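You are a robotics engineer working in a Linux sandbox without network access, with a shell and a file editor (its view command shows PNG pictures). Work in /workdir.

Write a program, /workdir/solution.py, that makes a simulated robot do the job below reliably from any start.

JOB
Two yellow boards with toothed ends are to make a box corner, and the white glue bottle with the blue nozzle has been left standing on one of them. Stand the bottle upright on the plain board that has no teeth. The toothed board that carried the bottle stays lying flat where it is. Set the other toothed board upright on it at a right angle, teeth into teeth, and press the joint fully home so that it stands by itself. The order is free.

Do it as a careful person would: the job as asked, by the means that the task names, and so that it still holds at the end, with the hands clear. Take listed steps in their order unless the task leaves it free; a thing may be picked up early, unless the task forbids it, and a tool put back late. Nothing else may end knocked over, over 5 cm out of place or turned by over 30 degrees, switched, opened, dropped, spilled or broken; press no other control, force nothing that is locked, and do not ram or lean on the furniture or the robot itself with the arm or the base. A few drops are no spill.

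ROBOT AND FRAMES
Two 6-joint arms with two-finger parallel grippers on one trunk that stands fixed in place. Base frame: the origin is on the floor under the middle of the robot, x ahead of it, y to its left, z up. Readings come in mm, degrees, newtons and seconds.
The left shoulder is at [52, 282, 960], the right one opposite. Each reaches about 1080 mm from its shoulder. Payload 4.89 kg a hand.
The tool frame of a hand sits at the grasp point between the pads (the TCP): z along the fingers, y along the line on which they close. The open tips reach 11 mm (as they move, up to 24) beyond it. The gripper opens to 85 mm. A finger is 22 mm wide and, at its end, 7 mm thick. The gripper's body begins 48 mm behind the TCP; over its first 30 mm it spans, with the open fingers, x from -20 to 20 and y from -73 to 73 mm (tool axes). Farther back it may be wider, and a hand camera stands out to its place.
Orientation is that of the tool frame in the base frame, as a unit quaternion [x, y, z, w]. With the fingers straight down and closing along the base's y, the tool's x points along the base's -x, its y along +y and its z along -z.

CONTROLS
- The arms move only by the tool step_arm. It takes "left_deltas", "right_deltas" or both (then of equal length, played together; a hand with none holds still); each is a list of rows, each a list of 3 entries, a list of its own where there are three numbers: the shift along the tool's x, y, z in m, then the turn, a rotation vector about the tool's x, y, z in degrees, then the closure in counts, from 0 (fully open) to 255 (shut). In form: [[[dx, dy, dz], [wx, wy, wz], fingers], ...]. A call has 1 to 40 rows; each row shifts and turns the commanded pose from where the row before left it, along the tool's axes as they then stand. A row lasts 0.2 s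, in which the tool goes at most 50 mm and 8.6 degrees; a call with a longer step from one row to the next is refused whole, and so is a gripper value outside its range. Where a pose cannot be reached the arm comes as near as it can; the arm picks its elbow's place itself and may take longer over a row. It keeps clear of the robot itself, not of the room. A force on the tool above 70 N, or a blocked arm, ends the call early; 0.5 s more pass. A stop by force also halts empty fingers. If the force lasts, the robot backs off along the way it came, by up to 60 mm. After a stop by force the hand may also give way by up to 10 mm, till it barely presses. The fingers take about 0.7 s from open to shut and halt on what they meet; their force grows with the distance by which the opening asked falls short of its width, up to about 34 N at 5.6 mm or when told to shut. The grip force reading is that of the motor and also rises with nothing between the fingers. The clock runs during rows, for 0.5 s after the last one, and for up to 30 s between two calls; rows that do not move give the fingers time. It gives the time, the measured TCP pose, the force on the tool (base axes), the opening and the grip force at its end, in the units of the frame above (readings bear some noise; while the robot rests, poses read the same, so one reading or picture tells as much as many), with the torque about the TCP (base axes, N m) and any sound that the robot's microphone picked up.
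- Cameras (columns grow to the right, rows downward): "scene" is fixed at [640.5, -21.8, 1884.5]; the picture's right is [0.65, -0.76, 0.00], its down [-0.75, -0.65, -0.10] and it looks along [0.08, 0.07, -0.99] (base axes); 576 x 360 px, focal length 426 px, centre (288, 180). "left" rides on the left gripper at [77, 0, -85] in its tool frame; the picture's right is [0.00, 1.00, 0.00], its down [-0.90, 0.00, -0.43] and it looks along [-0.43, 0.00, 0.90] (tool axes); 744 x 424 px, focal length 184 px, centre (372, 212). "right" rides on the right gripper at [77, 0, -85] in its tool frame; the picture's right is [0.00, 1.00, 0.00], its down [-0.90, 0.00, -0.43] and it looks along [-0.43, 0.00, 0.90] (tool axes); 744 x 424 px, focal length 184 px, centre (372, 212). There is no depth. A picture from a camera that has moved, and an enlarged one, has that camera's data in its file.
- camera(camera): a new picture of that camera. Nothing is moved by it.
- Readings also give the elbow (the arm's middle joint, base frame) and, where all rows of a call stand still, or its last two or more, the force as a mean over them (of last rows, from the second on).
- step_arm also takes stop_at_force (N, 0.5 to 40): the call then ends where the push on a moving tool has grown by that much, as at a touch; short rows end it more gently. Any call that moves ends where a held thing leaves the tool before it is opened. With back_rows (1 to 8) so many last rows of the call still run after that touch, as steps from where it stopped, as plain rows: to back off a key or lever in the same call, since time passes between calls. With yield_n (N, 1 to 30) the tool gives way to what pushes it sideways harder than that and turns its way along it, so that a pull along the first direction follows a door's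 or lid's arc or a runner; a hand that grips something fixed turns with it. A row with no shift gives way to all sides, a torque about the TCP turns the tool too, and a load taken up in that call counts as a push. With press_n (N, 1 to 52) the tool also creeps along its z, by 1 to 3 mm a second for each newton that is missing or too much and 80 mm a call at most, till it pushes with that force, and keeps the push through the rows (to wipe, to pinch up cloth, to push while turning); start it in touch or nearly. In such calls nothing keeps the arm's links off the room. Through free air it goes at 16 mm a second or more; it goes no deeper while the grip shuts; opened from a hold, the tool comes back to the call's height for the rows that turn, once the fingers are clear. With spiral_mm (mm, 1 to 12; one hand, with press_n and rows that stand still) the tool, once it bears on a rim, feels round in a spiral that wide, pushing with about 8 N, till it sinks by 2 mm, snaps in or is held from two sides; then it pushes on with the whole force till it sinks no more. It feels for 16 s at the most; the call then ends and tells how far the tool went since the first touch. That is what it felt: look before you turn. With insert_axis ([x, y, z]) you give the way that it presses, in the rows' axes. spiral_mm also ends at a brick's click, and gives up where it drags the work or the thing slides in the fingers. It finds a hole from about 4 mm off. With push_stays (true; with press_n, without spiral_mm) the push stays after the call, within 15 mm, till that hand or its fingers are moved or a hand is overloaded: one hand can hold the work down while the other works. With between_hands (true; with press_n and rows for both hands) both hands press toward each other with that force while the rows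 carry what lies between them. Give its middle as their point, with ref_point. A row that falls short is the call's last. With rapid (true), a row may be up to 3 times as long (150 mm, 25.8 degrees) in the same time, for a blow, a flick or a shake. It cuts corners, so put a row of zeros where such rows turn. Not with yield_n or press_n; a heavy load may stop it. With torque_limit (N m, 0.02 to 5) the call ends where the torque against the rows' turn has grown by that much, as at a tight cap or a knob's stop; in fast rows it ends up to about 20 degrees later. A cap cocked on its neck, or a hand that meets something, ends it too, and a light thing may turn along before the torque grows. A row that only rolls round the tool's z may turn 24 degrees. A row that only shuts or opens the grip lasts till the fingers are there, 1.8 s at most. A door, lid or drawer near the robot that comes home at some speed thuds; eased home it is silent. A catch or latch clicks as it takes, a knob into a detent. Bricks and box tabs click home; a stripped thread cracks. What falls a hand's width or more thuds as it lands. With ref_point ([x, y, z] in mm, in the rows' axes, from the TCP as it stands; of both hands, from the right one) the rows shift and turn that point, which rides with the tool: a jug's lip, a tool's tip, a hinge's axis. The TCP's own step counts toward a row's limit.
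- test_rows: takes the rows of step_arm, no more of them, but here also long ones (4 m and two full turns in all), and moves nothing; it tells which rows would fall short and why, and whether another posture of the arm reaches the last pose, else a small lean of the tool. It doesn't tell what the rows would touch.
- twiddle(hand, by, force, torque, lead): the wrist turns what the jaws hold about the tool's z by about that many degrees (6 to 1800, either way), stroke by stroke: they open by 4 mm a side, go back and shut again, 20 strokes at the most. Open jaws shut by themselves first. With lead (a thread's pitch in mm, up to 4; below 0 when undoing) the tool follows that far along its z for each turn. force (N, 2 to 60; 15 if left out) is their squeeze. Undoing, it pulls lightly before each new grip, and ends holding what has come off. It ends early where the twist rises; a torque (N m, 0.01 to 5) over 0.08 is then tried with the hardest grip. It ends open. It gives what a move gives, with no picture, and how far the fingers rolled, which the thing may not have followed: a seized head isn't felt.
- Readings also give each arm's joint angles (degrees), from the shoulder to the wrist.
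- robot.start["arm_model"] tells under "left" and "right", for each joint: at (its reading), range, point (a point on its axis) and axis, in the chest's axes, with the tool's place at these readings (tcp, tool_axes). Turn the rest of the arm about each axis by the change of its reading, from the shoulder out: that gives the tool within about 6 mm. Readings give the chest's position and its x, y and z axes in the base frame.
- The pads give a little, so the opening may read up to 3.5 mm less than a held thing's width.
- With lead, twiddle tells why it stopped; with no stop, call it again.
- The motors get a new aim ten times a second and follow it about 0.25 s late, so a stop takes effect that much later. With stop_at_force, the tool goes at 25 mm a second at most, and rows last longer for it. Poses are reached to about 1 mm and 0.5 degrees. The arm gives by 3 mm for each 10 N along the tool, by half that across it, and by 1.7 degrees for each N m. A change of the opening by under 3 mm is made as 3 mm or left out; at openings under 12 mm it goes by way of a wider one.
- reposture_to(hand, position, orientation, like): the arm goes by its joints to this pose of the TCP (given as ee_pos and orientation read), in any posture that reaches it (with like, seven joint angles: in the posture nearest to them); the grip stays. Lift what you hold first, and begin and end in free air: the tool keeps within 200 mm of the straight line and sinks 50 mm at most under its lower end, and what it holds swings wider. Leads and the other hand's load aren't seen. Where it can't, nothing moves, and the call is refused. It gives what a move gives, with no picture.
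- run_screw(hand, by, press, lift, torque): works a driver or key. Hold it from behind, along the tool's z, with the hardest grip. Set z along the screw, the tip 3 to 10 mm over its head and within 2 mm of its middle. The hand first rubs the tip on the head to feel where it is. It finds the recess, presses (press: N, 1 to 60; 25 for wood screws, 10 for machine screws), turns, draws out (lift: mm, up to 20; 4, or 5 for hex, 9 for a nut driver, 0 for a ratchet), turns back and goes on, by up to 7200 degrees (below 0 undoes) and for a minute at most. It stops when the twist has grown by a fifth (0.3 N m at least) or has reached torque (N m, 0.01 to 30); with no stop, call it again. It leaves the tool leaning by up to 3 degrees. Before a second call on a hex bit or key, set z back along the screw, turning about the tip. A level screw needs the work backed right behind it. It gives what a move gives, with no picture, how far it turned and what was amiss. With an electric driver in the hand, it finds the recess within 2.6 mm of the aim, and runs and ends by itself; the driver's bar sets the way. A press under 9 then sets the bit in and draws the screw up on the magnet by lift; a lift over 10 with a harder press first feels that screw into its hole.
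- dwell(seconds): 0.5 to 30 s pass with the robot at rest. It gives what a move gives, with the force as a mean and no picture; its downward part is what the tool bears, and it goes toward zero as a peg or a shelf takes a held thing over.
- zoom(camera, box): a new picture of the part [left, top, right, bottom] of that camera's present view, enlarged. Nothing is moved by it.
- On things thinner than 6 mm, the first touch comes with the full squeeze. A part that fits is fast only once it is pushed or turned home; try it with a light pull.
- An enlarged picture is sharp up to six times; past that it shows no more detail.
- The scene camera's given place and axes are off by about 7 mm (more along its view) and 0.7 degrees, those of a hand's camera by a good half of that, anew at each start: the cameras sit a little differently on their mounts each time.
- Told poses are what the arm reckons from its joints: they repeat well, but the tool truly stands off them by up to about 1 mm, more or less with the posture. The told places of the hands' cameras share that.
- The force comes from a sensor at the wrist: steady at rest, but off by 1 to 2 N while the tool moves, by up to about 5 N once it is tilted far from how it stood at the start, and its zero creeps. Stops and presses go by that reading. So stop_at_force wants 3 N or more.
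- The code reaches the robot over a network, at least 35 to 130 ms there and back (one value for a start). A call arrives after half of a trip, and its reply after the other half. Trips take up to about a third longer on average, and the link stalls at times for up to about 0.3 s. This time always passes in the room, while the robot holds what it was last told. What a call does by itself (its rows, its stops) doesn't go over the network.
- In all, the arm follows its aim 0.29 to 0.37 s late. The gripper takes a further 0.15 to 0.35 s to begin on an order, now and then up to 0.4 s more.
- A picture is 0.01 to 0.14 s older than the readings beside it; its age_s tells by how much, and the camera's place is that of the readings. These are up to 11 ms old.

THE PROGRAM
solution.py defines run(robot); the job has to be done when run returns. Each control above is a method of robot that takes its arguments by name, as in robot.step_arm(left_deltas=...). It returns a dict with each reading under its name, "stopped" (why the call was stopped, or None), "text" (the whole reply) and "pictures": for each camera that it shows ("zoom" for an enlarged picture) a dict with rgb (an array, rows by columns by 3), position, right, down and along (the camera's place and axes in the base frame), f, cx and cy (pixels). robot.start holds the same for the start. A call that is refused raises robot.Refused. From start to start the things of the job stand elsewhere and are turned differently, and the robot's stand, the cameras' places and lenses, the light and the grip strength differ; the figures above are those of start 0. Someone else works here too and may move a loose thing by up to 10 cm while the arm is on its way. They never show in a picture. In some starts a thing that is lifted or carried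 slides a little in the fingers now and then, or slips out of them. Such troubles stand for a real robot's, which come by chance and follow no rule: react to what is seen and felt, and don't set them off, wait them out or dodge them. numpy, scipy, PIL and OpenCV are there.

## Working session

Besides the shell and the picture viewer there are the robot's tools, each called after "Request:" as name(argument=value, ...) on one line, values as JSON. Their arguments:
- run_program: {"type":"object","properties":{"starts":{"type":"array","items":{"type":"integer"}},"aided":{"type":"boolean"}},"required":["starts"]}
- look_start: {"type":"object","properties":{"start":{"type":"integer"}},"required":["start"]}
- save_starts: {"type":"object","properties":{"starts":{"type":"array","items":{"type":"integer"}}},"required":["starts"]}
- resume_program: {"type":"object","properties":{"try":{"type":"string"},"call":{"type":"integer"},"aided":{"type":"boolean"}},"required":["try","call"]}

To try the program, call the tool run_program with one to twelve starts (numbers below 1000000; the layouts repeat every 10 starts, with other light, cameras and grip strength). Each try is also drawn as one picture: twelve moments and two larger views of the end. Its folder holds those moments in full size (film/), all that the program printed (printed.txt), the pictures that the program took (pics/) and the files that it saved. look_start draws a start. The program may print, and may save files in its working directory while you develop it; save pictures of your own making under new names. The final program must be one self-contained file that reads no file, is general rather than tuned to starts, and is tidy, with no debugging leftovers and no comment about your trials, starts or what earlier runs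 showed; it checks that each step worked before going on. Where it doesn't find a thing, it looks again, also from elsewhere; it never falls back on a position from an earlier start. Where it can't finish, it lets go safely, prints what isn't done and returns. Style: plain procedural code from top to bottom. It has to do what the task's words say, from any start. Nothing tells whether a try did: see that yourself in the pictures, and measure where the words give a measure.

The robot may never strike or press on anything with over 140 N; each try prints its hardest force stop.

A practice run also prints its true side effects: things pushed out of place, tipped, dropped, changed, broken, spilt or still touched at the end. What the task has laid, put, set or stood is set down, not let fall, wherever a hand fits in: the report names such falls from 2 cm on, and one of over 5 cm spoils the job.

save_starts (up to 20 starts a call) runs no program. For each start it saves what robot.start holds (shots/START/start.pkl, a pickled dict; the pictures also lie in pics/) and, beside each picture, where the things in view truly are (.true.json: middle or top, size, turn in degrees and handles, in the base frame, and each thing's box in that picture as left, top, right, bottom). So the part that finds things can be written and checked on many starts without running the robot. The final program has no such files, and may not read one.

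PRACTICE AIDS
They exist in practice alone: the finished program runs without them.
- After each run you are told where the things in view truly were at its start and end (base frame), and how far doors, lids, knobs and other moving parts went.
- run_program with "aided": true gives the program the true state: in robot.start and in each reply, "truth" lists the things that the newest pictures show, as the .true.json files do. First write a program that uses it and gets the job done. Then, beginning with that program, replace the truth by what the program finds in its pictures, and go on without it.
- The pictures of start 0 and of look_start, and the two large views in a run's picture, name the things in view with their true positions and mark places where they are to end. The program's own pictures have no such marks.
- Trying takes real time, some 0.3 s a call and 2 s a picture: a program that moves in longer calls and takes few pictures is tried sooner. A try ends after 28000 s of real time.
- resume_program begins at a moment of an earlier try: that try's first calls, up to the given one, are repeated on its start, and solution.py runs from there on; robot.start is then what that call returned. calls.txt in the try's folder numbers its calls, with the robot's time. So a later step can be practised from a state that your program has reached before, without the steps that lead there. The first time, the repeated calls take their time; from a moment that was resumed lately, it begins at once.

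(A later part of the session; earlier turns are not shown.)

```bash
cd /workdir && cut -c1-230 runs/061_start62051/log.txt | head -130
```

```text
   1.7 move right [620.3, -250.4, 1200.3] off [0.3, -0.4, 0.3] [0.14, 0.04, -0.09] F [0.2, -0.4, -1.0] w 85.1 
   3.5 move left [599.9, 220.1, 1230.0] off [-0.1, 0.1, 0.0] [0.02, 0.1, -0.11] F [0.1, 0.0, 0.3] w 85.1 
   3.5 first spot [707.3, -34.95, 889.76]
   3.5 search left flat 0.52 [682.0, -166.0, 880.48] 0.81 [687.69, -162.81, 885.0] -90.52 1.0
   3.5 sight right flat 0.85 0.69 [698.34, -157.15, 885.86] est [693.44, -158.34, 884.83] -90.28 1.0 mount [-2.21, -2.14, -2.23, 0.3, 0.09, 0.17]
   3.5 align flat 0.99 [-1.16, 8.88, -10.15] [-1.45, 0.01, -9.23, -0.2, -0.25, -0.28]
   6.7 move right [620.3, -250.3, 1200.4] off [0.3, -0.3, 0.4] [-0.31, 0.29, -0.19] F [0.5, 0.4, -1.4] w 85.1 
   6.7 search right loose 0.63 [862.0, -196.0, 884.13] 0.99 [861.86, -196.17, 883.56] 89.66 1.0
   6.7 align loose 0.88 [-0.69, 0.76, -1.14] [-2.01, -0.46, -10.54, -0.25, -0.21, -0.23]
   9.7 move left [600.1, 219.7, 1230.1] off [0.1, -0.3, 0.1] [0.02, 0.1, -0.11] F [-0.1, -0.1, 0.9] w 85.1 
   9.7 plain left [798.0, 252.0, 883.82] -> [796.78, 253.77, 884.59] 178.11 0.85
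   9.7 survey [796.78, 253.77, 883.82] [711.56, -29.85, 889.7]
  15.1 move left [711.9, 90.4, 1180.3] off [0.34, 0.25, 0.6] [0.08, -0.08, 0.02] F [-0.8, 1.1, 1.9] w 85.1 
  15.1 sight left flat 0.98 0.77 [699.22, -151.97, 884.55] est [695.63, -154.39, 881.2] -90.19 1.0 mount [5.86, 0.04, 5.74, -0.21, 0.35, -0.11]
  15.1 two views [708.25, -20.08, 892.17] 0.34
  18.4 move left [708.9, 145.3, 1035.4] off [0.65, -0.36, 0.09] [0.04, -0.25, 0.07] F [-1.3, 1.0, 3.1] w 85.1 
  18.4 sight left flat 0.78 0.67 [695.65, -153.44, 880.0] est [696.47, -155.28, 879.53] -90.15 1.0 mount [4.88, -1.19, 7.19, -0.27, 0.38, -0.14]
  18.4 bottle [709.25, -22.45, 889.27] 0.37
  21.0 move left [708.7, 53.7, 970.0] off [-0.55, -0.32, 0.08] [-0.08, 0.27, -0.19] F [-1.0, 1.8, 2.5] w 85.1 
  21.0 bottle [708.8, -18.31, 889.81] 0.25
  22.8 move left [709.5, -12.2, 944.4] off [0.7, 0.11, -0.41] [-0.26, 0.01, 0.29] F [-0.8, 1.5, 2.7] w 85.1 
  22.8 bottle [708.78, -19.85, 888.52] 0.14
  25.1 move left [709.5, -12.2, 944.6] off [0.0, 0.0, 0.2] [0.13, -0.23, -0.04] F [-0.7, 1.7, 3.1] w 41.4 
  25.1 held [5.6, -1.02, -55.95, -1.32] 0.13
  26.6 move left [709.7, -12.4, 956.9] off [0.2, -0.2, -0.23] [0.05, 0.05, 0.07] F [-1.1, 0.9, -0.1] w 41.4 
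  26.6 held [5.25, -0.94, -55.99, -1.44] 0.13
  29.1 move left [719.1, 17.9, 958.8] off [-0.26, 0.27, 1.64] [-0.16, -0.08, -0.28] F [-0.5, -0.4, 5.5] w 42.2 
  29.1 held [16.48, -0.53, -70.99, 3.16] 0.13
  30.5 move left [719.1, 17.9, 958.8] off [0.0, 0.0, 49.74] [0.05, 0.05, 0.07] F [-1.5, 0.4, 4.4] w 42.2 stopped in row 3 (left hand): the force on the tool changed by as much as was asked; the commanded pose now li
  32.6 move left [719.1, 18.0, 958.7] off [0.0, 0.1, -0.1] [0.0, -0.09, -0.13] F [-1.1, 0.8, 2.8] w 85.1 
  35.9 move left [715.8, 120.7, 1218.5] off [-0.05, -0.74, -0.56] [-0.0, -0.04, 0.23] F [-1.3, 1.1, 2.8] w 85.1 
  40.5 move left [599.3, 220.0, 1231.0] off [-0.7, 0.0, 1.0] [0.0, 0.32, 0.0] F [0.4, 0.2, 0.0] w 85.1 
  40.5 plain left [796.78, 253.77, 879.53] -> [798.22, 256.88, 879.44] 178.28 0.91
  40.5 survey [798.22, 256.88, 879.53] [723.34, -0.27, 885.15]
  44.6 move left [734.3, 119.1, 1174.9] off [0.5, -0.17, -0.25] [0.13, -0.19, -0.07] F [-0.6, 0.8, 2.1] w 85.1 
  44.6 sight left flat 0.98 0.82 [696.47, -155.07, 880.74] est [696.66, -155.33, 879.62] -90.12 1.0 mount [4.84, -1.89, 7.33, -0.34, 0.38, -0.17]
  44.6 two views [719.35, 3.72, 889.38] 0.26
  47.9 move left [734.5, 168.2, 1032.8] off [0.7, -0.63, 0.27] [-0.17, 0.03, 0.23] F [-0.7, 1.8, 2.7] w 85.1 
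  47.9 sight left flat 0.76 0.64 [696.82, -155.1, 879.52] est [696.81, -155.44, 879.51] -90.1 1.0 mount [4.65, -2.04, 7.41, -0.35, 0.39, -0.19]
  47.9 bottle [718.86, 3.02, 889.56] 0.36
  50.5 move left [724.7, 79.8, 969.8] off [-0.83, 0.59, -0.41] [0.06, 0.2, -0.09] F [-1.3, 1.5, 3.0] w 85.1 
  50.5 bottle [719.42, 7.22, 890.0] 0.21
  52.3 move left [719.6, 12.5, 945.1] off [-0.35, -0.7, 0.1] [-0.05, 0.09, -0.11] F [-0.8, 1.7, 2.8] w 85.1 
  52.3 bottle [718.64, 5.21, 888.94] 0.13
  55.2 move left [719.9, 12.8, 945.2] off [0.3, 0.3, 0.1] [0.23, -0.26, 0.07] F [-0.9, 1.7, 2.7] w 41.4 
  55.2 held [8.74, -0.57, -56.32, 0.54] 0.12
  56.7 move left [719.8, 12.8, 956.9] off [-0.1, 0.0, -0.37] [0.09, -0.0, 0.01] F [-1.5, 1.7, 0.5] w 41.4 
  56.7 held [8.8, -0.48, -56.42, 0.6] 0.11
  58.5 move left [729.4, 44.9, 957.1] off [0.06, 0.38, -0.27] [-0.0, 0.05, -0.3] F [-1.4, 1.2, -0.3] w 41.1 
  58.5 held [5.63, -0.67, -62.17, -0.69] 0.13
  59.9 move left [729.5, 44.8, 963.6] off [0.1, -0.1, 0.33] [0.0, 0.0, 0.0] F [-0.6, 1.5, -0.5] w 41.1 
  59.9 held [5.47, -0.9, -62.17, -0.7] 0.14
  62.5 move left [739.2, 75.9, 963.9] off [-0.06, 0.09, 0.63] [-0.29, -0.1, 0.16] F [-0.8, 1.0, 2.0] w 40.7 
  62.5 held [-12.67, -1.19, -81.8, 20.03] 0.34
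  64.8 move left [739.2, 75.6, 981.8] off [0.0, -0.3, -1.04] [-0.07, -0.07, 0.05] F [-1.5, 1.6, 2.9] w 39.6 
  64.8 held [-25.13, -0.51, -99.72, 5.49] 0.11
  66.5 move left [739.1, 75.3, 1003.5] off [-0.1, -0.3, 0.8] [-0.0, 0.13, -0.09] F [-0.4, 1.1, -0.6] w 39.6 
  66.5 held [-25.46, -0.67, -99.81, 5.37] 0.12
  68.2 move left [749.6, 103.6, 1002.8] off [-0.21, 0.65, 0.0] [0.36, -0.15, 0.23] F [-1.5, 1.3, 0.4] w 39.6 
  68.2 held [-9.57, -0.68, -93.83, 23.46] 0.21
  70.4 move left [750.0, 103.2, 994.8] off [0.4, -0.4, -0.07] [-0.23, 0.02, -0.3] F [-1.2, 1.4, 0.0] w 39.6 
  70.4 held [-25.04, -0.67, -99.63, -17.99] 0.11
  71.8 move left [749.9, 103.0, 1000.4] off [-0.1, -0.2, -0.27] [-0.1, -0.11, -0.04] F [-1.0, 1.0, -0.9] w 39.6 
  71.8 held [-25.07, -0.53, -99.28, -17.87] 0.11
  73.8 move left [749.5, 103.3, 1000.6] off [-0.4, 0.3, 0.28] [0.24, -0.06, 0.33] F [-1.0, 1.4, 0.0] w 39.6 
  73.8 held [-25.17, -0.58, -99.87, -0.28] 0.11
  75.6 move left [764.2, 135.5, 1000.7] off [0.58, 0.05, -0.08] [-0.24, 0.47, -0.18] F [-1.8, 0.9, -0.3] w 39.6 
  75.6 held [-25.15, -0.56, -99.48, -0.19] 0.12
  77.4 move left [777.6, 167.4, 1000.6] off [-0.49, -0.36, 0.16] [0.2, -0.41, 0.07] F [-1.0, 1.4, 0.3] w 39.6 
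  77.4 held [-25.81, -0.78, -100.1, -0.76] 0.12
  79.2 move left [792.2, 199.5, 1001.0] off [0.15, 0.34, 0.22] [-0.07, 0.22, -0.09] F [-1.5, 0.9, 0.2] w 39.6 
  79.2 held [-25.27, -0.78, -99.78, -0.33] 0.11
  81.2 move left [792.4, 199.0, 991.2] off [0.2, -0.5, 82.16] [0.0, 0.0, 0.0] F [-0.4, 1.1, 2.9] w 39.6 stopped in row 6 (left hand): the force on the tool changed by as much as was asked; the commanded pose now li
  82.7 move left [792.3, 199.2, 991.0] off [-0.1, 0.2, -0.2] [-0.11, -0.04, 0.11] F [-1.0, 1.3, 2.8] w 85.1 
  85.8 move left [770.2, 295.4, 1219.3] off [-0.18, -0.58, 0.26] [0.0, 0.0, 0.0] F [-1.2, 1.4, 0.0] w 85.1 
  90.4 heard: thud, thud
  90.4 move left [600.6, 220.1, 1230.0] off [0.6, 0.1, 0.0] [0.22, -0.01, 0.04] F [0.3, 0.4, 0.2] w 85.1 
  90.4 plain left [798.22, 256.88, 879.51] -> [798.49, 256.51, 879.41] 178.32 0.91
  90.4 survey [798.49, 256.51, 879.51] None
  90.4 fallen scene []
  90.4 fallen left []
  92.7 move left [679.8, 369.9, 1199.6] off [-0.2, -0.1, -0.4] [-0.2, -0.05, -0.25] F [0.2, -0.1, 0.2] w 85.1 
  92.7 plain left [798.49, 256.51, 879.51] -> [798.61, 256.35, 878.12] 178.44 0.85
  92.7 survey [798.61, 256.35, 879.51] None
  92.7 fallen scene []
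  92.7 fallen left []
  95.6 move left [561.2, 129.9, 1240.4] off [1.2, -0.1, 0.4] [0.1, 0.19, -0.03] F [0.1, 0.2, 0.7] w 85.1 
  95.6 plain left [798.61, 256.35, 879.51] -> [799.62, 257.35, 877.6] 178.24 0.9
  95.6 survey [799.62, 257.35, 879.51] None
  95.6 fallen scene []
  95.6 fallen left []
  97.5 move left [599.4, 219.5, 1229.8] off [-0.6, -0.5, -0.2] [-0.07, -0.15, 0.34] F [-0.3, -0.5, 0.4] w 85.1 
  97.5 plain left [799.62, 257.35, 879.51] -> [798.4, 256.75, 879.09] 178.33 0.95
  97.5 survey [798.4, 256.75, 879.51] None
  97.5 fallen scene []
  97.5 fallen left []
  99.7 move left [680.6, 370.0, 1199.5] off [0.6, 0.0, -0.5] [0.01, -0.06, -0.11] F [-0.3, 0.5, 0.1] w 85.1 
  99.7 plain left [798.4, 256.75, 879.51] -> [798.69, 256.08, 878.25] 178.42 0.83
  99.7 survey [798.69, 256.08, 879.51] None
  99.7 fallen scene []
  99.7 fallen left []
 102.6 move left [560.0, 129.8, 1241.1] off [0.0, -0.2, 1.1] [0.0, 0.1, 0.31] F [0.2, 0.0, 0.9] w 85.1 
 102.6 plain left [798.69, 256.08, 879.51] -> [799.3, 257.21, 877.89] 178.2 0.91
 102.6 survey [799.3, 257.21, 879.51] None
 102.6 fallen scene []
 102.6 fallen left []
 104.4 move left [600.3, 219.6, 1230.1] off [0.3, -0.4, 0.1] [0.04, -0.26, -0.23] F [0.0, 0.0, 0.4] w 85.1 
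 104.4 plain left [799.3, 257.21, 879.51] -> [798.35, 256.71, 879.19] 178.34 0.92
 104.4 survey [798.35, 256.71, 879.51] None
 104.4 fallen scene []
 104.4 fallen left []
 106.7 move left [679.8, 370.1, 1198.9] off [-0.2, 0.1, -1.1] [-0.14, 0.07, 0.22] F [-0.7, -0.2, 0.7] w 85.1 
 106.7 plain left [798.35, 256.71, 879.51] -> [798.49, 256.06, 878.36] 178.43 0.79
 106.7 survey [798.49, 256.06, 879.51] None
 106.7 fallen scene []
 106.7 fallen left []
 109.6 move left [559.4, 130.4, 1240.4] off [-0.6, 0.4, 0.4] [0.15, 0.33, -0.13] F [0.0, 0.4, 0.2] w 85.1 
 109.6 plain left [798.49, 256.06, 879.51] -> [799.14, 257.17, 878.04] 178.2 0.89
 109.6 survey [799.14, 257.17, 879.51] None
 109.6 fallen scene []
 109.6 fallen left []
 111.5 move left [599.9, 220.4, 1230.2] off [-0.1, 0.4, 0.2] [-0.32, -0.26, -0.18] F [-0.5, -0.1, 0.3] w 85.1 
 111.5 plain left [799.14, 257.17, 879.51] -> [798.23, 256.66, 879.27] 178.33 0.9
 111.5 survey [798.23, 256.66, 879.51] None
 111.5 fallen scene []
 111.5 fallen left []
 111.5 END False False
```

View /workdir/runs/061_start62051/film.png

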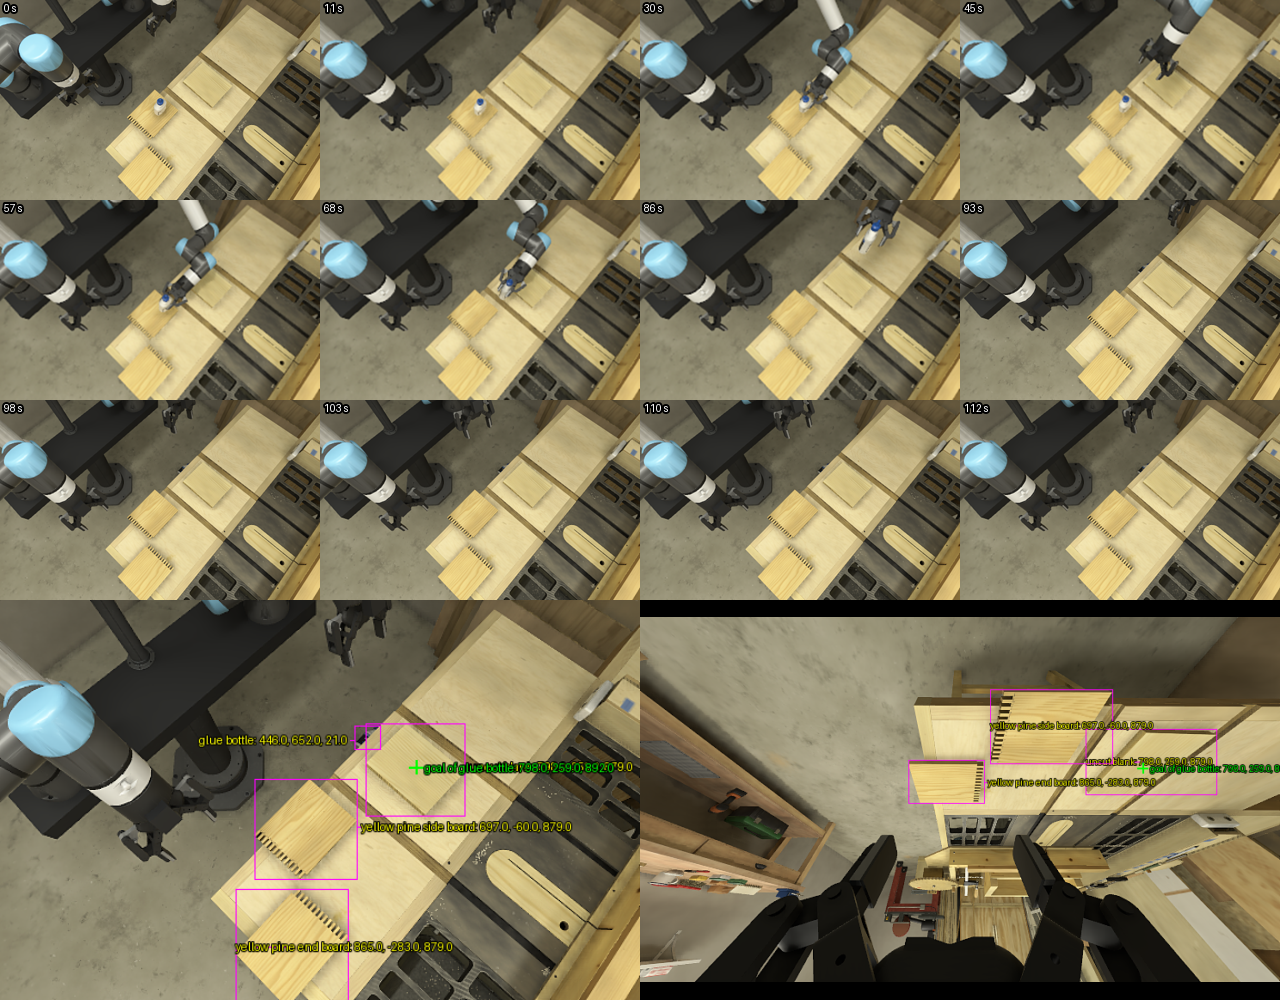

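```bash
cd /workdir && ls runs/061_start62051/pics | head -150 | tr '\n' ' '; ls runs/061_start62051/film; cat runs/061_start62051/calls.txt | cut -c1-200 | sed -n 60,100p; cat dev/mont.py
```

```text
000_left.json 000_left.png 000_right.json 000_right.png 000_scene.json 000_scene.png 003_left.json 003_left.png 004_zoom.json 004_zoom.png 005_zoom.json 005_zoom.png 006_zoom.json 006_zoom.png 009_right.json 009_right.png 010_zoom.json 010_zoom.png 011_zoom.json 011_zoom.png 013_left.json 013_left.png 014_zoom.json 014_zoom.png 016_left.json 016_left.png 017_zoom.json 017_zoom.png 019_zoom.json 019_zoom.png 020_left.json 020_left.png 021_zoom.json 021_zoom.png 024_zoom.json 024_zoom.png 025_left.json 025_left.png 027_left.json 027_left.png 029_left.json 029_left.png 032_left.json 032_left.png 034_left.json 034_left.png 036_left.json 036_left.png 043_zoom.json 043_zoom.png 044_left.json 044_left.png 045_zoom.json 045_zoom.png 048_zoom.json 048_zoom.png 049_left.json 049_left.png 050_zoom.json 050_zoom.png 052_zoom.json 052_zoom.png 053_left.json 053_left.png 056_left.json 056_left.png 058_left.json 058_left.png 060_left.json 060_left.png 063_left.json 063_left.png 065_left.json 065_left.png 067_left.json 067_left.png 070_left.json 070_left.png 072_left.json 072_left.png 074_left.json 074_left.png 077_left.json 077_left.png 079_left.json 079_left.png 081_left.json 081_left.png 084_left.json 084_left.png 086_left.json 086_left.png 088_left.json 088_left.png 091_left.json 091_left.png 097_zoom.json 097_zoom.png 098_left.json 098_left.png 099_scene.json 099_scene.png 100_left.json 100_left.png 102_zoom.json 102_zoom.png 103_left.json 103_left.png 104_scene.json 104_scene.png 105_left.json 105_left.png 107_zoom.json 107_zoom.png 108_left.json 108_left.png 109_scene.json 109_scene.png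 110_left.json 110_left.png 112_zoom.json 112_zoom.png 113_left.json 113_left.png 114_scene.json 114_scene.png 115_left.json 115_left.png 117_zoom.json 117_zoom.png 118_left.json 118_left.png 119_scene.json 119_scene.png 120_left.json 120_left.png 122_zoom.json 122_zoom.png 123_left.json 123_left.png 124_scene.json 124_scene.png 125_left.json 125_left.png 127_zoom.json 127_zoom.png 128_left.json 128_left.png 129_scene.json 129_scene.png 00_0s.png
01_11s.png
02_30s.png
03_45s.png
04_57s.png
05_68s.png
06_86s.png
07_93s.png
08_98s.png
09_103s.png
10_110s.png
11_112s.png
60 62.5 s camera
61 64.8 s step_arm
62 64.9 s camera
63 66.5 s step_arm
64 66.5 s camera
65 68.2 s step_arm
66 68.3 s camera
67 70.4 s step_arm
68 70.5 s camera
69 71.8 s step_arm
70 71.8 s camera
71 73.8 s step_arm
72 73.8 s camera
73 75.6 s step_arm
74 75.7 s camera
75 77.4 s step_arm
76 77.5 s camera
77 79.2 s step_arm
78 79.2 s camera
79 81.2 s step_arm
80 82.7 s step_arm
81 85.8 s step_arm
82 90.4 s step_arm
83 90.4 s zoom
84 90.6 s camera
85 90.7 s camera
86 90.7 s camera
87 92.7 s step_arm
88 92.7 s zoom
89 92.9 s camera
90 93.0 s camera
91 93.0 s camera
92 95.6 s step_arm
93 95.6 s zoom
94 95.8 s camera
95 95.9 s camera
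96 95.9 s camera
97 97.5 s step_arm
98 97.5 s zoom
99 97.7 s camera
100 97.7 s camera
import sys, cv2, numpy as np
out, cols = sys.argv[1], int(sys.argv[2])
ims=[cv2.imread(f) for f in sys.argv[3:]]
h=max(i.shape[0] for i in ims); w=max(i.shape[1] for i in ims)
T=[]
for f,i in zip(sys.argv[3:],ims):
    c=np.zeros((h,w,3),np.uint8); c[:i.shape[0],:i.shape[1]]=i
    cv2.putText(c,'/'.join(f.split('/')[-3:])[-40:],(5,15),0,0.5,(0,0,255),1); T.append(c)
while len(T)%cols: T.append(T[0]*0)
cv2.imwrite(out,np.vstack([np.hstack(T[k:k+cols]) for k in range(0,len(T),cols)]))
```

```bash
cd /workdir && cut -c1-230 runs/061_start91532/log.txt | grep -n "" | sed -n '70,260p'
```

```text
70:  80.4 sight right loose 0.92 0.92 [916.49, -142.59, 862.84] est [916.52, -142.56, 863.64] 89.83 1.0 mount [1.59, -2.17, -4.46, 0.26, 0.3, -0.6]
71:  81.7 move right [895.5, -253.1, 1028.4] off [0.1, -0.1, 0.0] [0.07, -0.09, 0.01] F [0.6, 0.2, 1.3] w 50.4 
72:  84.1 move right [879.6, -253.4, 1178.6] off [-0.2, -0.27, 0.21] [0.0, 0.0, 0.0] F [0.8, 0.5, 1.6] w 50.4 
73:  87.3 move right [620.2, -250.4, 1200.1] off [0.2, -0.4, 0.1] [0.17, 0.18, 0.27] F [0.7, 0.5, 1.8] w 50.4 
74:  88.4 move right [620.2, -250.4, 1200.1] off [0.2, -0.4, 0.1] [-0.09, -0.18, -0.14] F [0.8, 0.2, 1.9] w 50.4 
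75:  88.4 anew right loose
76:  88.4 sight right loose 0.92 0.82 [915.6, -140.68, 878.23] est [915.58, -140.7, 878.21] 89.94 1.0 mount [1.7, -2.01, -4.49, 0.27, 0.29, -0.61]
77:  91.2 move left [746.4, 66.3, 1218.4] off [-0.44, -0.25, -0.46] [-0.23, -0.15, 0.1] F [-1.7, -0.7, -1.6] w 84.8 
78:  91.2 sight left flat 0.88 0.76 [746.67, -102.81, 878.8] est [746.71, -103.37, 878.79] -90.06 1.0 mount [1.57, -1.48, 2.18, -0.34, 0.06, -0.03]
79:  94.1 move left [746.4, -24.5, 1028.8] off [-0.39, 0.87, 0.01] [0.18, -0.04, -0.35] F [-2.0, -0.5, -0.8] w 84.8 
80:  94.1 sight left flat 0.88 0.66 [746.81, -103.87, 878.7] est [746.72, -103.38, 878.8] -90.06 1.0 mount [1.54, -1.61, 2.14, -0.35, 0.06, -0.04]
81:  97.8 move right [895.3, -252.6, 1027.4] off [-0.16, 0.51, -0.77] [-0.19, 0.2, -0.13] F [0.2, 0.0, 1.1] w 50.0 
82:  97.8 anew right loose
83:  97.8 sight right loose 0.92 0.92 [916.09, -142.25, 863.57] est [916.12, -142.19, 864.74] 89.84 1.0 mount [1.79, -2.09, -4.46, 0.27, 0.28, -0.61]
84:  99.0 move right [895.1, -252.6, 1028.0] off [-0.2, 0.0, 0.6] [0.0, 0.0, 0.0] F [0.4, -0.5, 1.2] w 50.4 
85: 101.4 move right [879.3, -252.8, 1178.1] off [-0.47, -0.45, -0.23] [0.0, 0.0, 0.0] F [0.7, 0.0, 1.0] w 50.4 
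86: 104.5 move right [620.0, -250.6, 1199.2] off [0.0, -0.6, -0.8] [0.15, -0.29, 0.39] F [1.1, 0.9, 2.0] w 50.4 
87: 105.7 move right [620.3, -250.5, 1200.3] off [0.3, -0.5, 0.3] [-0.31, 0.04, -0.19] F [0.2, 0.5, 2.0] w 50.4 
88: 105.7 anew right loose
89: 105.7 sight right loose 0.91 0.8 [915.24, -140.79, 878.33] est [915.23, -140.79, 878.33] 89.93 1.0 mount [1.76, -2.07, -4.45, 0.27, 0.28, -0.6]
90: 108.5 move left [747.3, 66.6, 1218.8] off [0.41, -0.02, -0.0] [0.1, -0.07, -0.17] F [-1.9, -1.0, -1.3] w 84.8 
91: 108.5 sight left flat 0.92 0.8 [746.57, -102.91, 878.63] est [746.71, -103.33, 878.78] -90.07 1.0 mount [1.55, -1.64, 2.15, -0.36, 0.06, -0.03]
92: 111.4 move left [746.4, -25.4, 1028.6] off [-0.4, -0.07, -0.18] [0.18, -0.05, 0.17] F [-1.9, -0.6, -1.1] w 84.8 
93: 111.4 sight left flat 0.88 0.74 [746.35, -103.64, 878.84] est [746.69, -103.32, 878.81] -90.07 1.0 mount [1.61, -1.72, 2.1, -0.37, 0.06, -0.03]
94: 115.1 move right [894.8, -252.6, 1027.3] off [-0.24, 0.59, -1.04] [0.31, 0.28, -0.06] F [0.1, 0.3, 1.4] w 50.4 
95: 115.1 anew right loose
96: 115.1 sight right loose 0.98 0.97 [916.07, -142.16, 863.43] est [916.09, -142.12, 864.2] 89.83 1.0 mount [1.85, -2.13, -4.49, 0.27, 0.28, -0.6]
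97: 116.3 move right [894.7, -252.4, 1027.8] off [-0.1, 0.2, 0.5] [0.08, -0.1, -0.08] F [-0.1, 0.0, 1.0] w 50.4 
98: 118.7 move right [878.7, -252.5, 1178.5] off [-0.65, 0.23, 0.17] [0.0, 0.0, 0.0] F [0.4, 0.7, 1.3] w 50.4 
99: 121.8 move right [620.2, -250.3, 1199.3] off [0.2, -0.3, -0.7] [-0.14, -0.07, 0.09] F [1.1, 0.5, 1.7] w 50.4 
100: 123.0 move right [620.4, -250.6, 1200.3] off [0.4, -0.6, 0.3] [-0.16, 0.04, 0.2] F [0.7, 0.6, 1.5] w 50.4 
101: 123.0 anew right loose
102: 123.0 sight right loose 0.91 0.8 [915.54, -140.78, 877.74] est [915.53, -140.79, 877.73] 89.92 1.0 mount [1.87, -2.06, -4.49, 0.27, 0.28, -0.6]
103: 125.8 move left [748.0, 67.0, 1218.1] off [1.12, 0.32, -0.71] [-0.31, 0.03, -0.11] F [-2.2, -0.8, -1.4] w 84.8 
104: 125.8 sight left flat 0.98 0.85 [746.2, -102.99, 878.6] est [746.65, -103.26, 878.81] -90.08 1.0 mount [1.59, -1.78, 2.04, -0.39, 0.06, -0.02]
105: 128.6 move left [746.2, -24.8, 1028.8] off [-0.55, 0.46, -0.01] [0.1, 0.02, 0.15] F [-1.9, -0.7, -0.9] w 84.8 
106: 128.6 sight left flat 0.84 0.68 [746.79, -103.85, 878.75] est [746.66, -103.27, 878.83] -90.07 1.0 mount [1.54, -1.86, 2.0, -0.4, 0.07, -0.02]
107: 132.4 move right [895.7, -252.7, 1028.0] off [0.38, 0.5, 0.25] [0.21, 0.06, -0.22] F [0.7, 0.0, 1.6] w 50.4 
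108: 132.4 anew right loose
109: 132.4 sight right loose 0.95 0.94 [916.09, -142.38, 863.0] est [916.12, -142.31, 864.32] 89.82 1.0 mount [1.94, -2.12, -4.55, 0.27, 0.27, -0.6]
110: 133.6 move right [895.6, -252.8, 1028.3] off [-0.1, -0.1, 0.3] [-0.02, -0.17, -0.1] F [0.5, 0.1, 1.4] w 50.4 
111: 135.9 move right [879.7, -252.9, 1178.1] off [-0.26, -0.01, -0.25] [0.0, 0.0, 0.0] F [0.1, 0.6, 1.1] w 50.4 
112: 139.1 move right [620.2, -250.9, 1199.7] off [0.2, -0.9, -0.3] [-0.16, 0.04, 0.2] F [1.6, 0.4, 1.8] w 50.4 
113: 140.3 move right [620.2, -250.6, 1200.6] off [0.2, -0.6, 0.6] [-0.05, 0.04, 0.22] F [1.3, 0.6, 1.5] w 50.4 
114: 140.3 anew right loose
115: 140.3 sight right loose 0.92 0.82 [915.57, -140.82, 877.95] est [915.56, -140.83, 877.95] 89.91 1.0 mount [1.94, -2.1, -4.54, 0.27, 0.27, -0.6]
116: 143.1 move left [747.1, 67.0, 1218.3] off [0.22, 0.27, -0.52] [0.1, 0.02, 0.15] F [-2.1, -0.8, -1.8] w 84.8 
117: 143.1 sight left flat 0.93 0.78 [746.65, -103.27, 878.76] est [746.66, -103.26, 878.83] -90.07 1.0 mount [1.55, -1.83, 2.0, -0.39, 0.07, -0.02]
118: 145.9 move left [746.7, -26.3, 1029.2] off [-0.06, -1.04, 0.37] [0.1, 0.02, 0.15] F [-1.9, -0.1, -1.0] w 84.8 
119: 145.9 sight left flat 0.9 0.67 [746.75, -103.7, 878.91] est [746.66, -103.27, 878.84] -90.07 1.0 mount [1.54, -1.89, 1.98, -0.4, 0.07, -0.02]
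120: 149.8 move right [895.7, -253.7, 1028.1] off [0.31, -0.43, 0.14] [0.09, 0.08, -0.49] F [-0.1, -0.1, 1.5] w 50.4 
121: 149.8 anew right loose
122: 149.8 sight right loose 0.94 0.93 [916.06, -142.24, 862.74] est [916.09, -142.18, 863.69] 89.85 1.0 mount [1.94, -2.11, -4.55, 0.27, 0.27, -0.6]
123: 151.0 move right [895.7, -253.7, 1028.1] off [0.0, 0.0, 0.0] [0.0, 0.0, 0.0] F [0.1, -0.1, 1.2] w 50.4 
124: 153.4 move right [879.8, -254.1, 1178.7] off [-0.45, -0.47, 0.34] [0.0, 0.0, 0.0] F [0.4, 0.4, 1.1] w 50.4 
125: 156.5 move right [619.4, -251.0, 1199.5] off [-0.6, -1.0, -0.5] [0.45, -0.41, 0.1] F [1.1, 0.4, 1.7] w 50.4 
126: 157.6 move right [621.3, -250.4, 1200.4] off [1.3, -0.4, 0.4] [-0.27, 0.18, 0.17] F [1.2, 1.0, 1.7] w 50.4 
127: 157.6 anew right loose
128: 157.6 sight right loose 0.91 0.81 [915.18, -140.62, 878.25] est [915.19, -140.62, 878.24] 89.91 1.0 mount [1.96, -2.1, -4.56, 0.27, 0.27, -0.6]
129: 160.5 move left [747.3, 68.1, 1219.0] off [0.43, 1.37, 0.17] [0.18, 0.11, -0.39] F [-2.2, -0.4, -1.3] w 84.8 
130: 160.5 sight left flat 0.93 0.8 [746.64, -103.09, 878.87] est [746.66, -103.26, 878.83] -90.07 1.0 mount [1.54, -1.89, 1.99, -0.4, 0.07, -0.02]
131: 163.4 move left [747.2, -27.0, 1029.2] off [0.44, -1.74, 0.37] [-0.08, -0.2, -0.03] F [-2.0, -0.2, -0.8] w 84.8 
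132: 163.4 sight left flat 0.87 0.73 [746.73, -103.57, 878.86] est [746.66, -103.26, 878.84] -90.07 1.0 mount [1.53, -1.94, 1.97, -0.41, 0.07, -0.02]
133: 167.4 move right [894.4, -252.4, 1026.7] off [-0.63, 0.66, -1.55] [-0.07, 0.18, 0.16] F [-0.3, 0.4, 1.5] w 50.0 
134: 167.4 anew right loose
135: 167.4 sight right loose 0.98 0.98 [916.32, -142.31, 863.42] est [916.34, -142.24, 864.64] 89.83 1.0 mount [1.97, -2.13, -4.57, 0.27, 0.27, -0.6]
136: 168.6 move right [894.3, -252.5, 1027.2] off [-0.1, -0.1, 0.5] [0.07, -0.09, 0.01] F [0.1, 0.7, 1.5] w 50.4 
137: 170.9 move right [878.8, -252.1, 1178.7] off [-0.06, 0.42, 0.34] [0.0, 0.0, 0.0] F [0.2, 0.5, 1.3] w 50.4 
138: 174.1 move right [620.1, -250.4, 1200.0] off [0.1, -0.4, 0.0] [0.14, -0.07, -0.09] F [1.2, 0.3, 1.4] w 50.4 
139: 175.2 move right [620.2, -250.4, 1200.0] off [0.2, -0.4, 0.0] [0.16, -0.07, -0.2] F [1.2, 0.2, 1.0] w 50.4 
140: 175.2 anew right loose
141: 175.2 sight right loose 0.91 0.81 [915.66, -140.68, 878.08] est [915.65, -140.68, 878.07] 89.9 1.0 mount [1.98, -2.09, -4.56, 0.27, 0.27, -0.6]
142: 177.9 move left [747.0, 68.0, 1218.0] off [0.12, 1.26, -0.84] [-0.15, 0.44, 0.11] F [-1.6, -0.4, -1.1] w 84.8 
143: 177.9 sight left flat 0.94 0.83 [746.88, -103.13, 879.05] est [746.67, -103.27, 878.84] -90.07 1.0 mount [1.54, -1.93, 2.0, -0.41, 0.07, -0.02]
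144: 180.8 move left [748.0, -25.6, 1029.0] off [1.23, -0.33, 0.16] [-0.08, -0.2, -0.03] F [-2.1, -0.1, -0.7] w 84.8 
145: 180.8 sight left flat 0.91 0.68 [746.7, -103.63, 879.08] est [746.67, -103.27, 878.85] -90.07 1.0 mount [1.54, -1.98, 1.98, -0.41, 0.07, -0.02]
146: 184.6 move right [895.2, -252.9, 1027.2] off [-0.27, 0.22, -0.88] [-0.38, 0.24, 0.13] F [0.8, 0.1, 1.4] w 50.0 
147: 184.6 anew right loose
148: 184.6 sight right loose 0.89 0.88 [916.21, -142.27, 863.59] est [916.23, -142.23, 864.3] 89.83 1.0 mount [1.97, -2.08, -4.56, 0.27, 0.27, -0.6]
149: 185.8 move right [895.1, -252.8, 1027.5] off [-0.1, 0.1, 0.3] [-0.09, -0.07, -0.01] F [0.2, 0.0, 1.6] w 50.4 
150: 188.2 move right [879.4, -252.7, 1178.2] off [-0.34, -0.38, -0.17] [0.0, 0.0, 0.0] F [0.0, 0.6, 0.8] w 50.4 
151: 191.3 move right [620.2, -250.5, 1200.0] off [0.2, -0.5, 0.0] [0.41, -0.07, -0.26] F [1.0, 0.9, 1.1] w 50.4 
152: 192.5 move right [619.7, -249.8, 1199.7] off [-0.3, 0.2, -0.3] [0.01, 0.18, 0.47] F [0.1, 0.9, 1.6] w 50.4 
153: 192.5 anew right loose
154: 192.5 sight right loose 0.91 0.8 [915.55, -140.69, 877.94] est [915.54, -140.69, 877.94] 89.9 1.0 mount [1.98, -2.06, -4.56, 0.27, 0.27, -0.6]
155: 195.3 move left [746.9, 66.5, 1219.0] off [0.01, -0.23, 0.15] [-0.08, -0.15, 0.12] F [-1.8, -0.5, -1.5] w 84.8 
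156: 195.3 sight left flat 0.93 0.82 [746.57, -103.04, 879.06] est [746.67, -103.26, 878.86] -90.07 1.0 mount [1.54, -1.98, 1.99, -0.41, 0.07, -0.02]
157: 198.2 move left [745.9, -25.0, 1028.2] off [-0.87, 0.26, -0.66] [-0.08, -0.05, -0.08] F [-1.6, -0.2, -0.8] w 84.8 
158: 198.2 sight left flat 0.89 0.71 [746.76, -103.54, 878.7] est [746.67, -103.26, 878.85] -90.07 1.0 mount [1.53, -2.0, 1.99, -0.41, 0.07, -0.02]
159: 201.9 move right [896.2, -254.7, 1028.2] off [0.87, -1.58, 0.26] [-0.12, -0.05, -0.34] F [0.1, 1.3, 0.4] w 50.0 
160: 201.9 anew right loose
161: 201.9 sight right loose 0.91 0.91 [916.21, -142.23, 864.08] est [916.24, -142.19, 864.91] 89.83 1.0 mount [1.99, -2.07, -4.56, 0.27, 0.26, -0.6]
162: 203.2 move right [896.0, -254.5, 1028.9] off [-0.2, 0.2, 0.7] [0.07, -0.09, 0.01] F [0.4, 1.0, 1.0] w 50.4 
163: 205.5 move right [880.2, -253.8, 1178.3] off [-0.12, 0.53, -0.07] [0.0, 0.0, 0.0] F [0.7, 0.5, 0.7] w 50.4 
164: 208.6 move right [620.0, -251.2, 1200.0] off [0.0, -1.2, 0.0] [-0.02, 0.04, 0.11] F [1.3, 0.8, 1.7] w 50.4 
165: 211.0 move left [748.0, 66.6, 1219.2] off [1.11, -0.14, 0.35] [0.21, 0.23, 0.0] F [-1.5, -0.3, -1.5] w 84.8 
166: 214.5 move left [600.4, 219.4, 1229.3] off [0.4, -0.6, -0.7] [-0.09, -0.37, -0.13] F [-0.9, 0.0, 0.4] w 84.8 
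167: 214.5 plain left [809.21, 481.46, 878.85] -> [809.43, 481.89, 879.29] 107.57 0.87
168: 214.5 survey [809.43, 481.89, 878.85] [816.36, 484.87, 884.15]
169: 214.5 END True False
```

```bash
cd /workdir && cat src/a_head.py src/b_edges.py src/d_learn.py
```

```text
"""Stand the glue bottle on the plain board and join the two toothed boards into a box corner.

The left hand moves the bottle and then watches the joint; the right hand stands the loose
board up and presses it in. Lengths are in mm and angles in degrees, in the base frame.
A pose is a pair (position, 3 x 3 matrix whose columns are the axes).
"""
from contextlib import suppress

import cv2
import numpy as np
from scipy.optimize import least_squares
from scipy.spatial.transform import Rotation

# The boards. A toothed board's frame sits in the middle of its row of teeth:
# x along the row (a tooth lies at the +x edge), y toward the tips, z across the thickness.
WIDTH, LENGTH, THICK = 165.1, 205.0, 19.05
TEETH, PITCH, DEPTH, PLAY = 13, 12.7, 19.05, 0.06
BACK = DEPTH / 2 - LENGTH

X, Y, UP = np.eye(3)


# ---------------------------------------------------------------- geometry

def unit(v):
    return np.asarray(v, float) / np.linalg.norm(v)


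def turn(degrees):
    """The rotation matrix of a rotation vector."""
    return Rotation.from_rotvec(np.radians(degrees)).as_matrix()


def turn_of(R):
    """The rotation vector of a rotation matrix."""
    return np.degrees(Rotation.from_matrix(R).as_rotvec())


def heading(azimuth):
    return turn(azimuth * UP) @ X


def azimuth_of(v):
    return np.degrees(np.arctan2(v[1], v[0]))


def level(v):
    return np.asarray(v, float) * [1, 1, 0]


def frame(z, x):
    """Axes with the given z, and with x as near to the given one as can be."""
    z = unit(z)
    x = unit(x - z * (x @ z))
    return np.column_stack([x, np.cross(z, x), z])


def lattice(axes, spans, step):
    """Shifts on a regular grid along the given axes, up to the span either way."""
    lines = [step * np.arange(-(span // step), span // step + 1) for span in spans]
    return np.stack([g.ravel() for g in np.meshgrid(*lines)], 1) @ np.array(axes, float)


def swung(pose, axis, angles, pivot=None):
    """A pose turned by each of the angles about an axis, through its own origin or through the pivot."""
    p, R = pose
    pivot = p if pivot is None else pivot
    return [(pivot + turn(angle * axis) @ (p - pivot), turn(angle * axis) @ R) for angle in angles]


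def board_shape(outline, blocks):
    """A board's edges (from a to b) and the solid blocks (low to high) that may hide them."""
    corners = np.array(outline, float)
    following = np.roll(corners, -1, axis=0)
    half = np.full(len(corners), THICK / 2)
    x0, x1, y0, y1 = np.array(blocks, float).T
    z = np.full(len(x0), THICK / 2)
    return {'a': np.vstack([np.c_[corners, half], np.c_[corners, -half], np.c_[corners, half]]),
            'b': np.vstack([np.c_[following, half], np.c_[following, -half], np.c_[corners, -half]]),
            'low': np.c_[x0, y0, -z], 'high': np.c_[x1, y1, z]}


def toothed_shape():
    root, tip, side = -DEPTH / 2, DEPTH / 2, WIDTH / 2
    outline = [(-side, root), (-side, BACK), (side, BACK)]
    blocks = [(-side, side, BACK, root)]
    for k in range(TEETH):
        x1 = side - k * PITCH - PLAY
        x0 = x1 - PITCH / 2 + 2 * PLAY
        outline += [(x1, root), (x1, tip), (x0, tip), (x0, root)]
        blocks.append((x0, x1, root - 1, tip))
    return board_shape(outline, blocks)


def plain_shape():
    x, y = WIDTH / 2, LENGTH / 2
    return board_shape([(-x, -y), (x, -y), (x, y), (-x, y)], [(-x, x, -y, y)])


TOOTHED, PLAIN = toothed_shape(), plain_shape()


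# ---------------------------------------------------------------- pictures and edges

def project(pic, points):
    d = np.asarray(points, float) - pic['position']
    depth = np.maximum(d @ pic['along'], 1e-3)
    return np.stack([pic['cx'] + pic['f'] * (d @ pic['right']) / depth,
                     pic['cy'] + pic['f'] * (d @ pic['down']) / depth], -1)


def ray(pic, uv):
    u, v = (np.asarray(uv) - [pic['cx'], pic['cy']]) / pic['f']
    return unit(pic['along'] + u * pic['right'] + v * pic['down'])


def in_sight(pic, uv):
    """Which pixels lie in the picture and clear of the hand's own fingers."""
    rows, columns = pic['rgb'].shape[:2]
    inside = (uv > 4).all(-1) & (uv[..., 0] < columns - 4) & (uv[..., 1] < rows - 4)
    if pic['camera'] == 'scene':
        return inside
    u, v = (uv[..., 0] - pic['cx']) / pic['f'], (uv[..., 1] - pic['cy']) / pic['f']
    return inside & ((v < 0.12) | (np.abs(u) > 0.48 + v))


def sample(image, uv):
    """The image's values at any array of pixel places."""
    places = (uv.reshape(-1, 2) - 0.5).astype(np.float32)
    count = len(places)
    places = np.vstack([places, np.zeros((-count % 1024, 2), np.float32)]).reshape(-1, 1024, 2)
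    values = cv2.remap(image, places, None, cv2.INTER_LINEAR, borderMode=cv2.BORDER_REPLICATE)
    return values.reshape(-1, *image.shape[2:])[:count].reshape(*uv.shape[:-1], *image.shape[2:])


def smooth(pic):
    if 'smooth' not in pic:
        pic['smooth'] = cv2.GaussianBlur(pic['rgb'].astype(np.float32), (0, 0), 0.8)
    return pic['smooth']


def edge_field(image, faint=0.02):
    """Cosine and sine of twice the gradient's direction, fading out where the edge is faint."""
    logs = np.log(image + 20)
    gx, gy = (cv2.Sobel(logs, cv2.CV_32F, dx, 1 - dx) / 8 for dx in (1, 0))
    xx, xy, yy = (gx * gx).sum(2), (gx * gy).sum(2), (gy * gy).sum(2)
    return np.dstack([xx - yy, 2 * xy]) / (xx + yy + faint ** 2)[..., None]


def hidden(eye, points, shape, pose):
    """Which points the board hides from the eye."""
    p, R = pose
    origin, way = (eye - p) @ R, (points - eye) @ R
    way = np.where(np.abs(way) < 1e-9, 1e-9, way)[:, None]
    t0, t1 = (shape['low'] + 0.03 - origin) / way, (shape['high'] - 0.03 - origin) / way
    near, far = np.minimum(t0, t1).max(2), np.maximum(t0, t1).min(2)
    return ((near < far) & (near < 1) & (far > 0)).any(1)


def seen_edges(pic, shape, pose, step, boards):
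    """Points on the edges in view: place and direction on the board, edge number, pixel, pixels per mm."""
    p, R = pose
    span = shape['b'] - shape['a']
    length = np.linalg.norm(span, axis=1)
    count = np.maximum(1, length // step).astype(int)
    edge = np.repeat(np.arange(len(span)), count)
    part = np.concatenate([(np.arange(n) + 0.5) / n - 0.5 for n in count])
    way = span[edge] / length[edge, None]
    local = shape['a'][edge] + span[edge] / 2 + (part * (length[edge] - 2))[:, None] * way
    points = local @ R.T + p
    uv = project(pic, points)
    seen = in_sight(pic, uv) & ((points - pic['position']) @ pic['along'] > 15)
    for board in boards:
        seen[seen] = ~hidden(pic['position'], points[seen], *board)
    tangent = (project(pic, points + 0.1 * way @ R.T) - uv) * 10
    return local[seen], way[seen], edge[seen], uv[seen], tangent[seen]


def lone_edges(pic, shape, pose, others, step=3.0):
    """Those edge points in view that have no parallel edge within three pixels."""
    boards = [(shape, pose), *others]
    sets = [seen_edges(pic, *board, step, boards) for board in boards]
    local, _, edge, uv, tangent = sets[0]
    lone = np.ones(len(uv), bool)
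    for k, (_, _, edge2, uv2, tangent2) in enumerate(sets):
        scale = np.linalg.norm(tangent2, axis=1) + 1e-9
        way = tangent2 / scale[:, None]
        normal = way[:, ::-1] * [-1, 1]
        along = np.abs(uv @ way.T - (uv2 * way).sum(1))
        across = np.abs(uv @ normal.T - (uv2 * normal).sum(1))
        parallel = np.abs(tangent @ way.T) > 0.8 * np.linalg.norm(tangent, axis=1)[:, None]
        foreign = (edge[:, None] != edge2) | (k > 0)
        lone &= ~((along < 0.8 * step * scale) & (across < 3) & parallel & foreign).any(1)
    return local[lone], uv[lone], tangent[lone]


def nearest_edges(pic, uv, tangent, reach):
    """Across each point: the normal, the pixel of the most likely edge in reach, and its weight."""
    tangent = tangent / (np.linalg.norm(tangent, axis=1, keepdims=True) + 1e-12)
    normal = tangent[:, ::-1] * [-1, 1]
    steps = np.arange(-reach - 1.5, reach + 1.51, 0.5)
    strip = (uv[:, None, None] + steps[:, None, None] * normal[:, None, None]
             + np.array([-1.5, 0, 1.5])[:, None] * tangent[:, None, None])
    profile = sample(smooth(pic), strip).mean(2)
    slope = np.linalg.norm(profile[:, 4:] - profile[:, :-4], axis=2)
    steps, inner = steps[3:-3], slope[:, 1:-1]
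    peak = (inner >= slope[:, :-2]) & (inner > slope[:, 2:])
    merit = peak * np.sqrt(inner) * np.exp(-0.5 * (steps / (0.7 * reach)) ** 2)
    best, each = merit.argmax(1), np.arange(len(uv))
    before, top, after = (slope[each, best + k] for k in range(3))
    offset = steps[best] + 0.25 * (before - after) / np.minimum(before - 2 * top + after, -1e-6)
    weight = np.clip((top - 4) / 16, 0, 1) * peak.any(1)
    return normal, uv + np.clip(offset, -reach, reach)[:, None] * normal, weight


def slide_board(pic, shape, poses, shifts, blur=1.0, others=()):
    """Among all the poses with all the shifts, the one for whose edges the picture gives most evidence."""
    if 'field' not in pic:
        pic['field'] = edge_field(smooth(pic))
    pixels = blur * pic['f'] / np.linalg.norm(poses[0][0] - pic['position'])
    field = cv2.GaussianBlur(pic['field'], (0, 0), max(0.6, pixels))
    field[[0, -1]] = field[:, [0, -1]] = 0
    best = (-np.inf, poses[0])
    for p, R in poses:
        local, _, _, _, tangent = seen_edges(pic, shape, (p, R), 6.0, [(shape, (p, R)), *others])
        if len(local) < 10:
            continue
        angle = 2 * np.arctan2(tangent[:, 0], -tangent[:, 1])
        found = sample(field, project(pic, local @ R.T + p + shifts[:, None]))
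        evidence = (found[..., 0] * np.cos(angle) + found[..., 1] * np.sin(angle) - 0.15).sum(1)
        if evidence.max() > best[0]:
            best = (evidence.max(), (p + shifts[evidence.argmax()], R))
    return best[1]


def fit_board(pic, shape, pose, doubt, reaches=(2, 1.5, 1, 0.5, 0.3), others=()):
    """Pull a board's edges onto those of the picture.

    doubt holds how far the pose may be off (three shifts, three turns).
    Gives the pose, the share of edge points that agree, and the pose's covariance.
    """
    p, R = pose
    prior = np.diag(1 / np.square(doubt, dtype=float))
    for reach in reaches:
        local, uv, tangent = lone_edges(pic, shape, (p, R), others)
        if len(local) < 30:
            return pose, 0.0, np.linalg.inv(prior)
        reach = max(1.5, reach * pic['f'] / np.linalg.norm(p - pic['position']))
        normal, found, weight = nearest_edges(pic, uv, tangent, reach)
        for k in range(5):
            points = local @ R.T + p
            uv = project(pic, points)
            miss = ((found - uv) * normal).sum(1)
            depth = (points - pic['position']) @ pic['along']
            outward = ((uv - [pic['cx'], pic['cy']]) * normal).sum(1)
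            rate = (pic['f'] * normal @ [pic['right'], pic['down']] - np.outer(outward, pic['along'])) / depth[:, None]
            rate = np.c_[rate, np.radians(np.cross(points - p, rate))]
            trust = weight / (1 + (miss / max(0.5, 0.6 * reach * 0.75 ** k)) ** 2) ** 2 / 4
            information = prior + rate.T @ (rate * trust[:, None])
            drift = np.r_[p - pose[0], turn_of(R @ pose[1].T)]
            step = np.linalg.solve(information, rate.T @ (trust * miss) - prior @ drift)
            p, R = p + step[:3], turn(step[3:]) @ R
    return (p, R), np.mean((np.abs(miss) < 0.8) & (weight > 0.15)), np.linalg.inv(information)


# ---------------------------------------------------------------- the cameras' mounts and the boards' poses

# One Kalman filter holds, six numbers each, the errors of the cameras on their mounts
# and the poses of both toothed boards. Seeing a board from several sides sorts these apart.
MOUNT_DOUBT = {'left': [4, 4, 7] + [0.45] * 3, 'right': [4, 4, 7] + [0.45] * 3, 'scene': [8, 8, 15] + [0.8] * 3}
SLOT = {name: slice(6 * k, 6 * k + 6) for k, name in enumerate([*MOUNT_DOUBT, 'flat', 'loose'])}
KNOWN = {}


def forget_everything():
    KNOWN.clear()
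    KNOWN['covariance'] = np.zeros((6 * len(SLOT), 6 * len(SLOT)))
    for camera, doubt in MOUNT_DOUBT.items():
        KNOWN[camera] = np.zeros(6)
        KNOWN['covariance'][SLOT[camera], SLOT[camera]] = np.diag(np.square(doubt))


def camera_axes(pic):
    return np.column_stack([pic['right'], pic['down'], pic['along']])


def corrected(pic):
    """Give the picture its camera's place and axes as they are now known."""
    position, axes = pic.setdefault('told', (pic['position'], camera_axes(pic)))
    error = KNOWN[pic['camera']]
    pic['position'] = position + axes @ error[:3]
    pic['right'], pic['down'], pic['along'] = (axes @ turn(error[3:])).T
    return pic


def lay_anew(name, pose):
    """Take a board as lying level somewhere near this pose, whatever was known of it."""
    p, R = pose
    KNOWN[name] = (p, frame(UP * np.sign(R[2, 2]), R[:, 0]))
    covariance = KNOWN['covariance']
    covariance[SLOT[name]] = covariance[:, SLOT[name]] = 0
    covariance[SLOT[name], SLOT[name]] = np.diag(np.square([40, 40, 40, 0.08, 0.08, 10]))


def learn(name, pic, pose, scatter):
    """Work one sighting of a lying board into the filter. False if it is at odds with what is known."""
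    axes = camera_axes(pic)
    rate = np.zeros((6, 6 * len(SLOT)))
    rate[:, SLOT[name]] = np.eye(6)
    lever = np.radians(np.cross(pose[0] - pic['position'], axes.T).T)
    rate[:, SLOT[pic['camera']]] = np.block([[-axes, lever], [np.zeros((3, 3)), -axes]])
    covariance = KNOWN['covariance']
    surprise = np.r_[pose[0] - KNOWN[name][0], turn_of(pose[1] @ KNOWN[name][1].T)]
    expected = rate @ covariance @ rate.T + scatter + np.diag(np.square([0.7] * 3 + [0.15] * 3))
    if surprise @ np.linalg.solve(expected, surprise) > 40:
        return False
    gain = covariance @ rate.T @ np.linalg.inv(expected)
    change = gain @ surprise
    covariance -= gain @ expected @ gain.T
    for key, slot in SLOT.items():
        if key in MOUNT_DOUBT:
            KNOWN[key] = KNOWN[key] + change[slot]
        elif key in KNOWN:
            KNOWN[key] = (KNOWN[key][0] + change[slot][:3], turn(change[slot][3:]) @ KNOWN[key][1])
    return True


def match_lying(pic, guess, span=16, swing=1.5):
    """The fit of a lying toothed board near a guess: pose, share of agreeing edges, covariance."""
    poses = swung(guess, UP, np.arange(-swing, swing + 0.1, 1.5))
    pose = slide_board(pic, TOOTHED, poses, lattice([X, Y], [span, span], 2), 1.3)
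    pose = slide_board(pic, TOOTHED, swung(pose, UP, (-0.8, 0, 0.8)), lattice([X, Y, UP], [9, 9, 12], 1.5))
    fits = [fit_board(pic, TOOTHED, start, [10, 10, 10, 1.5, 1.5, 3], (2.5, 2, 1.5, 1, 0.5)) for start in (guess, pose)]
    return max(fits, key=lambda fit: fit[1])


def turned_over(pose):
    """A toothed board in the same outline with its other face up, teeth and gaps changing places."""
    return pose[0], pose[1] * [-1, 1, -1]


def toothed_guesses(position, azimuth):
    """The four ways a toothed board can lie with its teeth in this row."""
    poses = [(position, frame(UP, way * heading(azimuth))) for way in (1, -1)]
    return poses + [turned_over(pose) for pose in poses]
```

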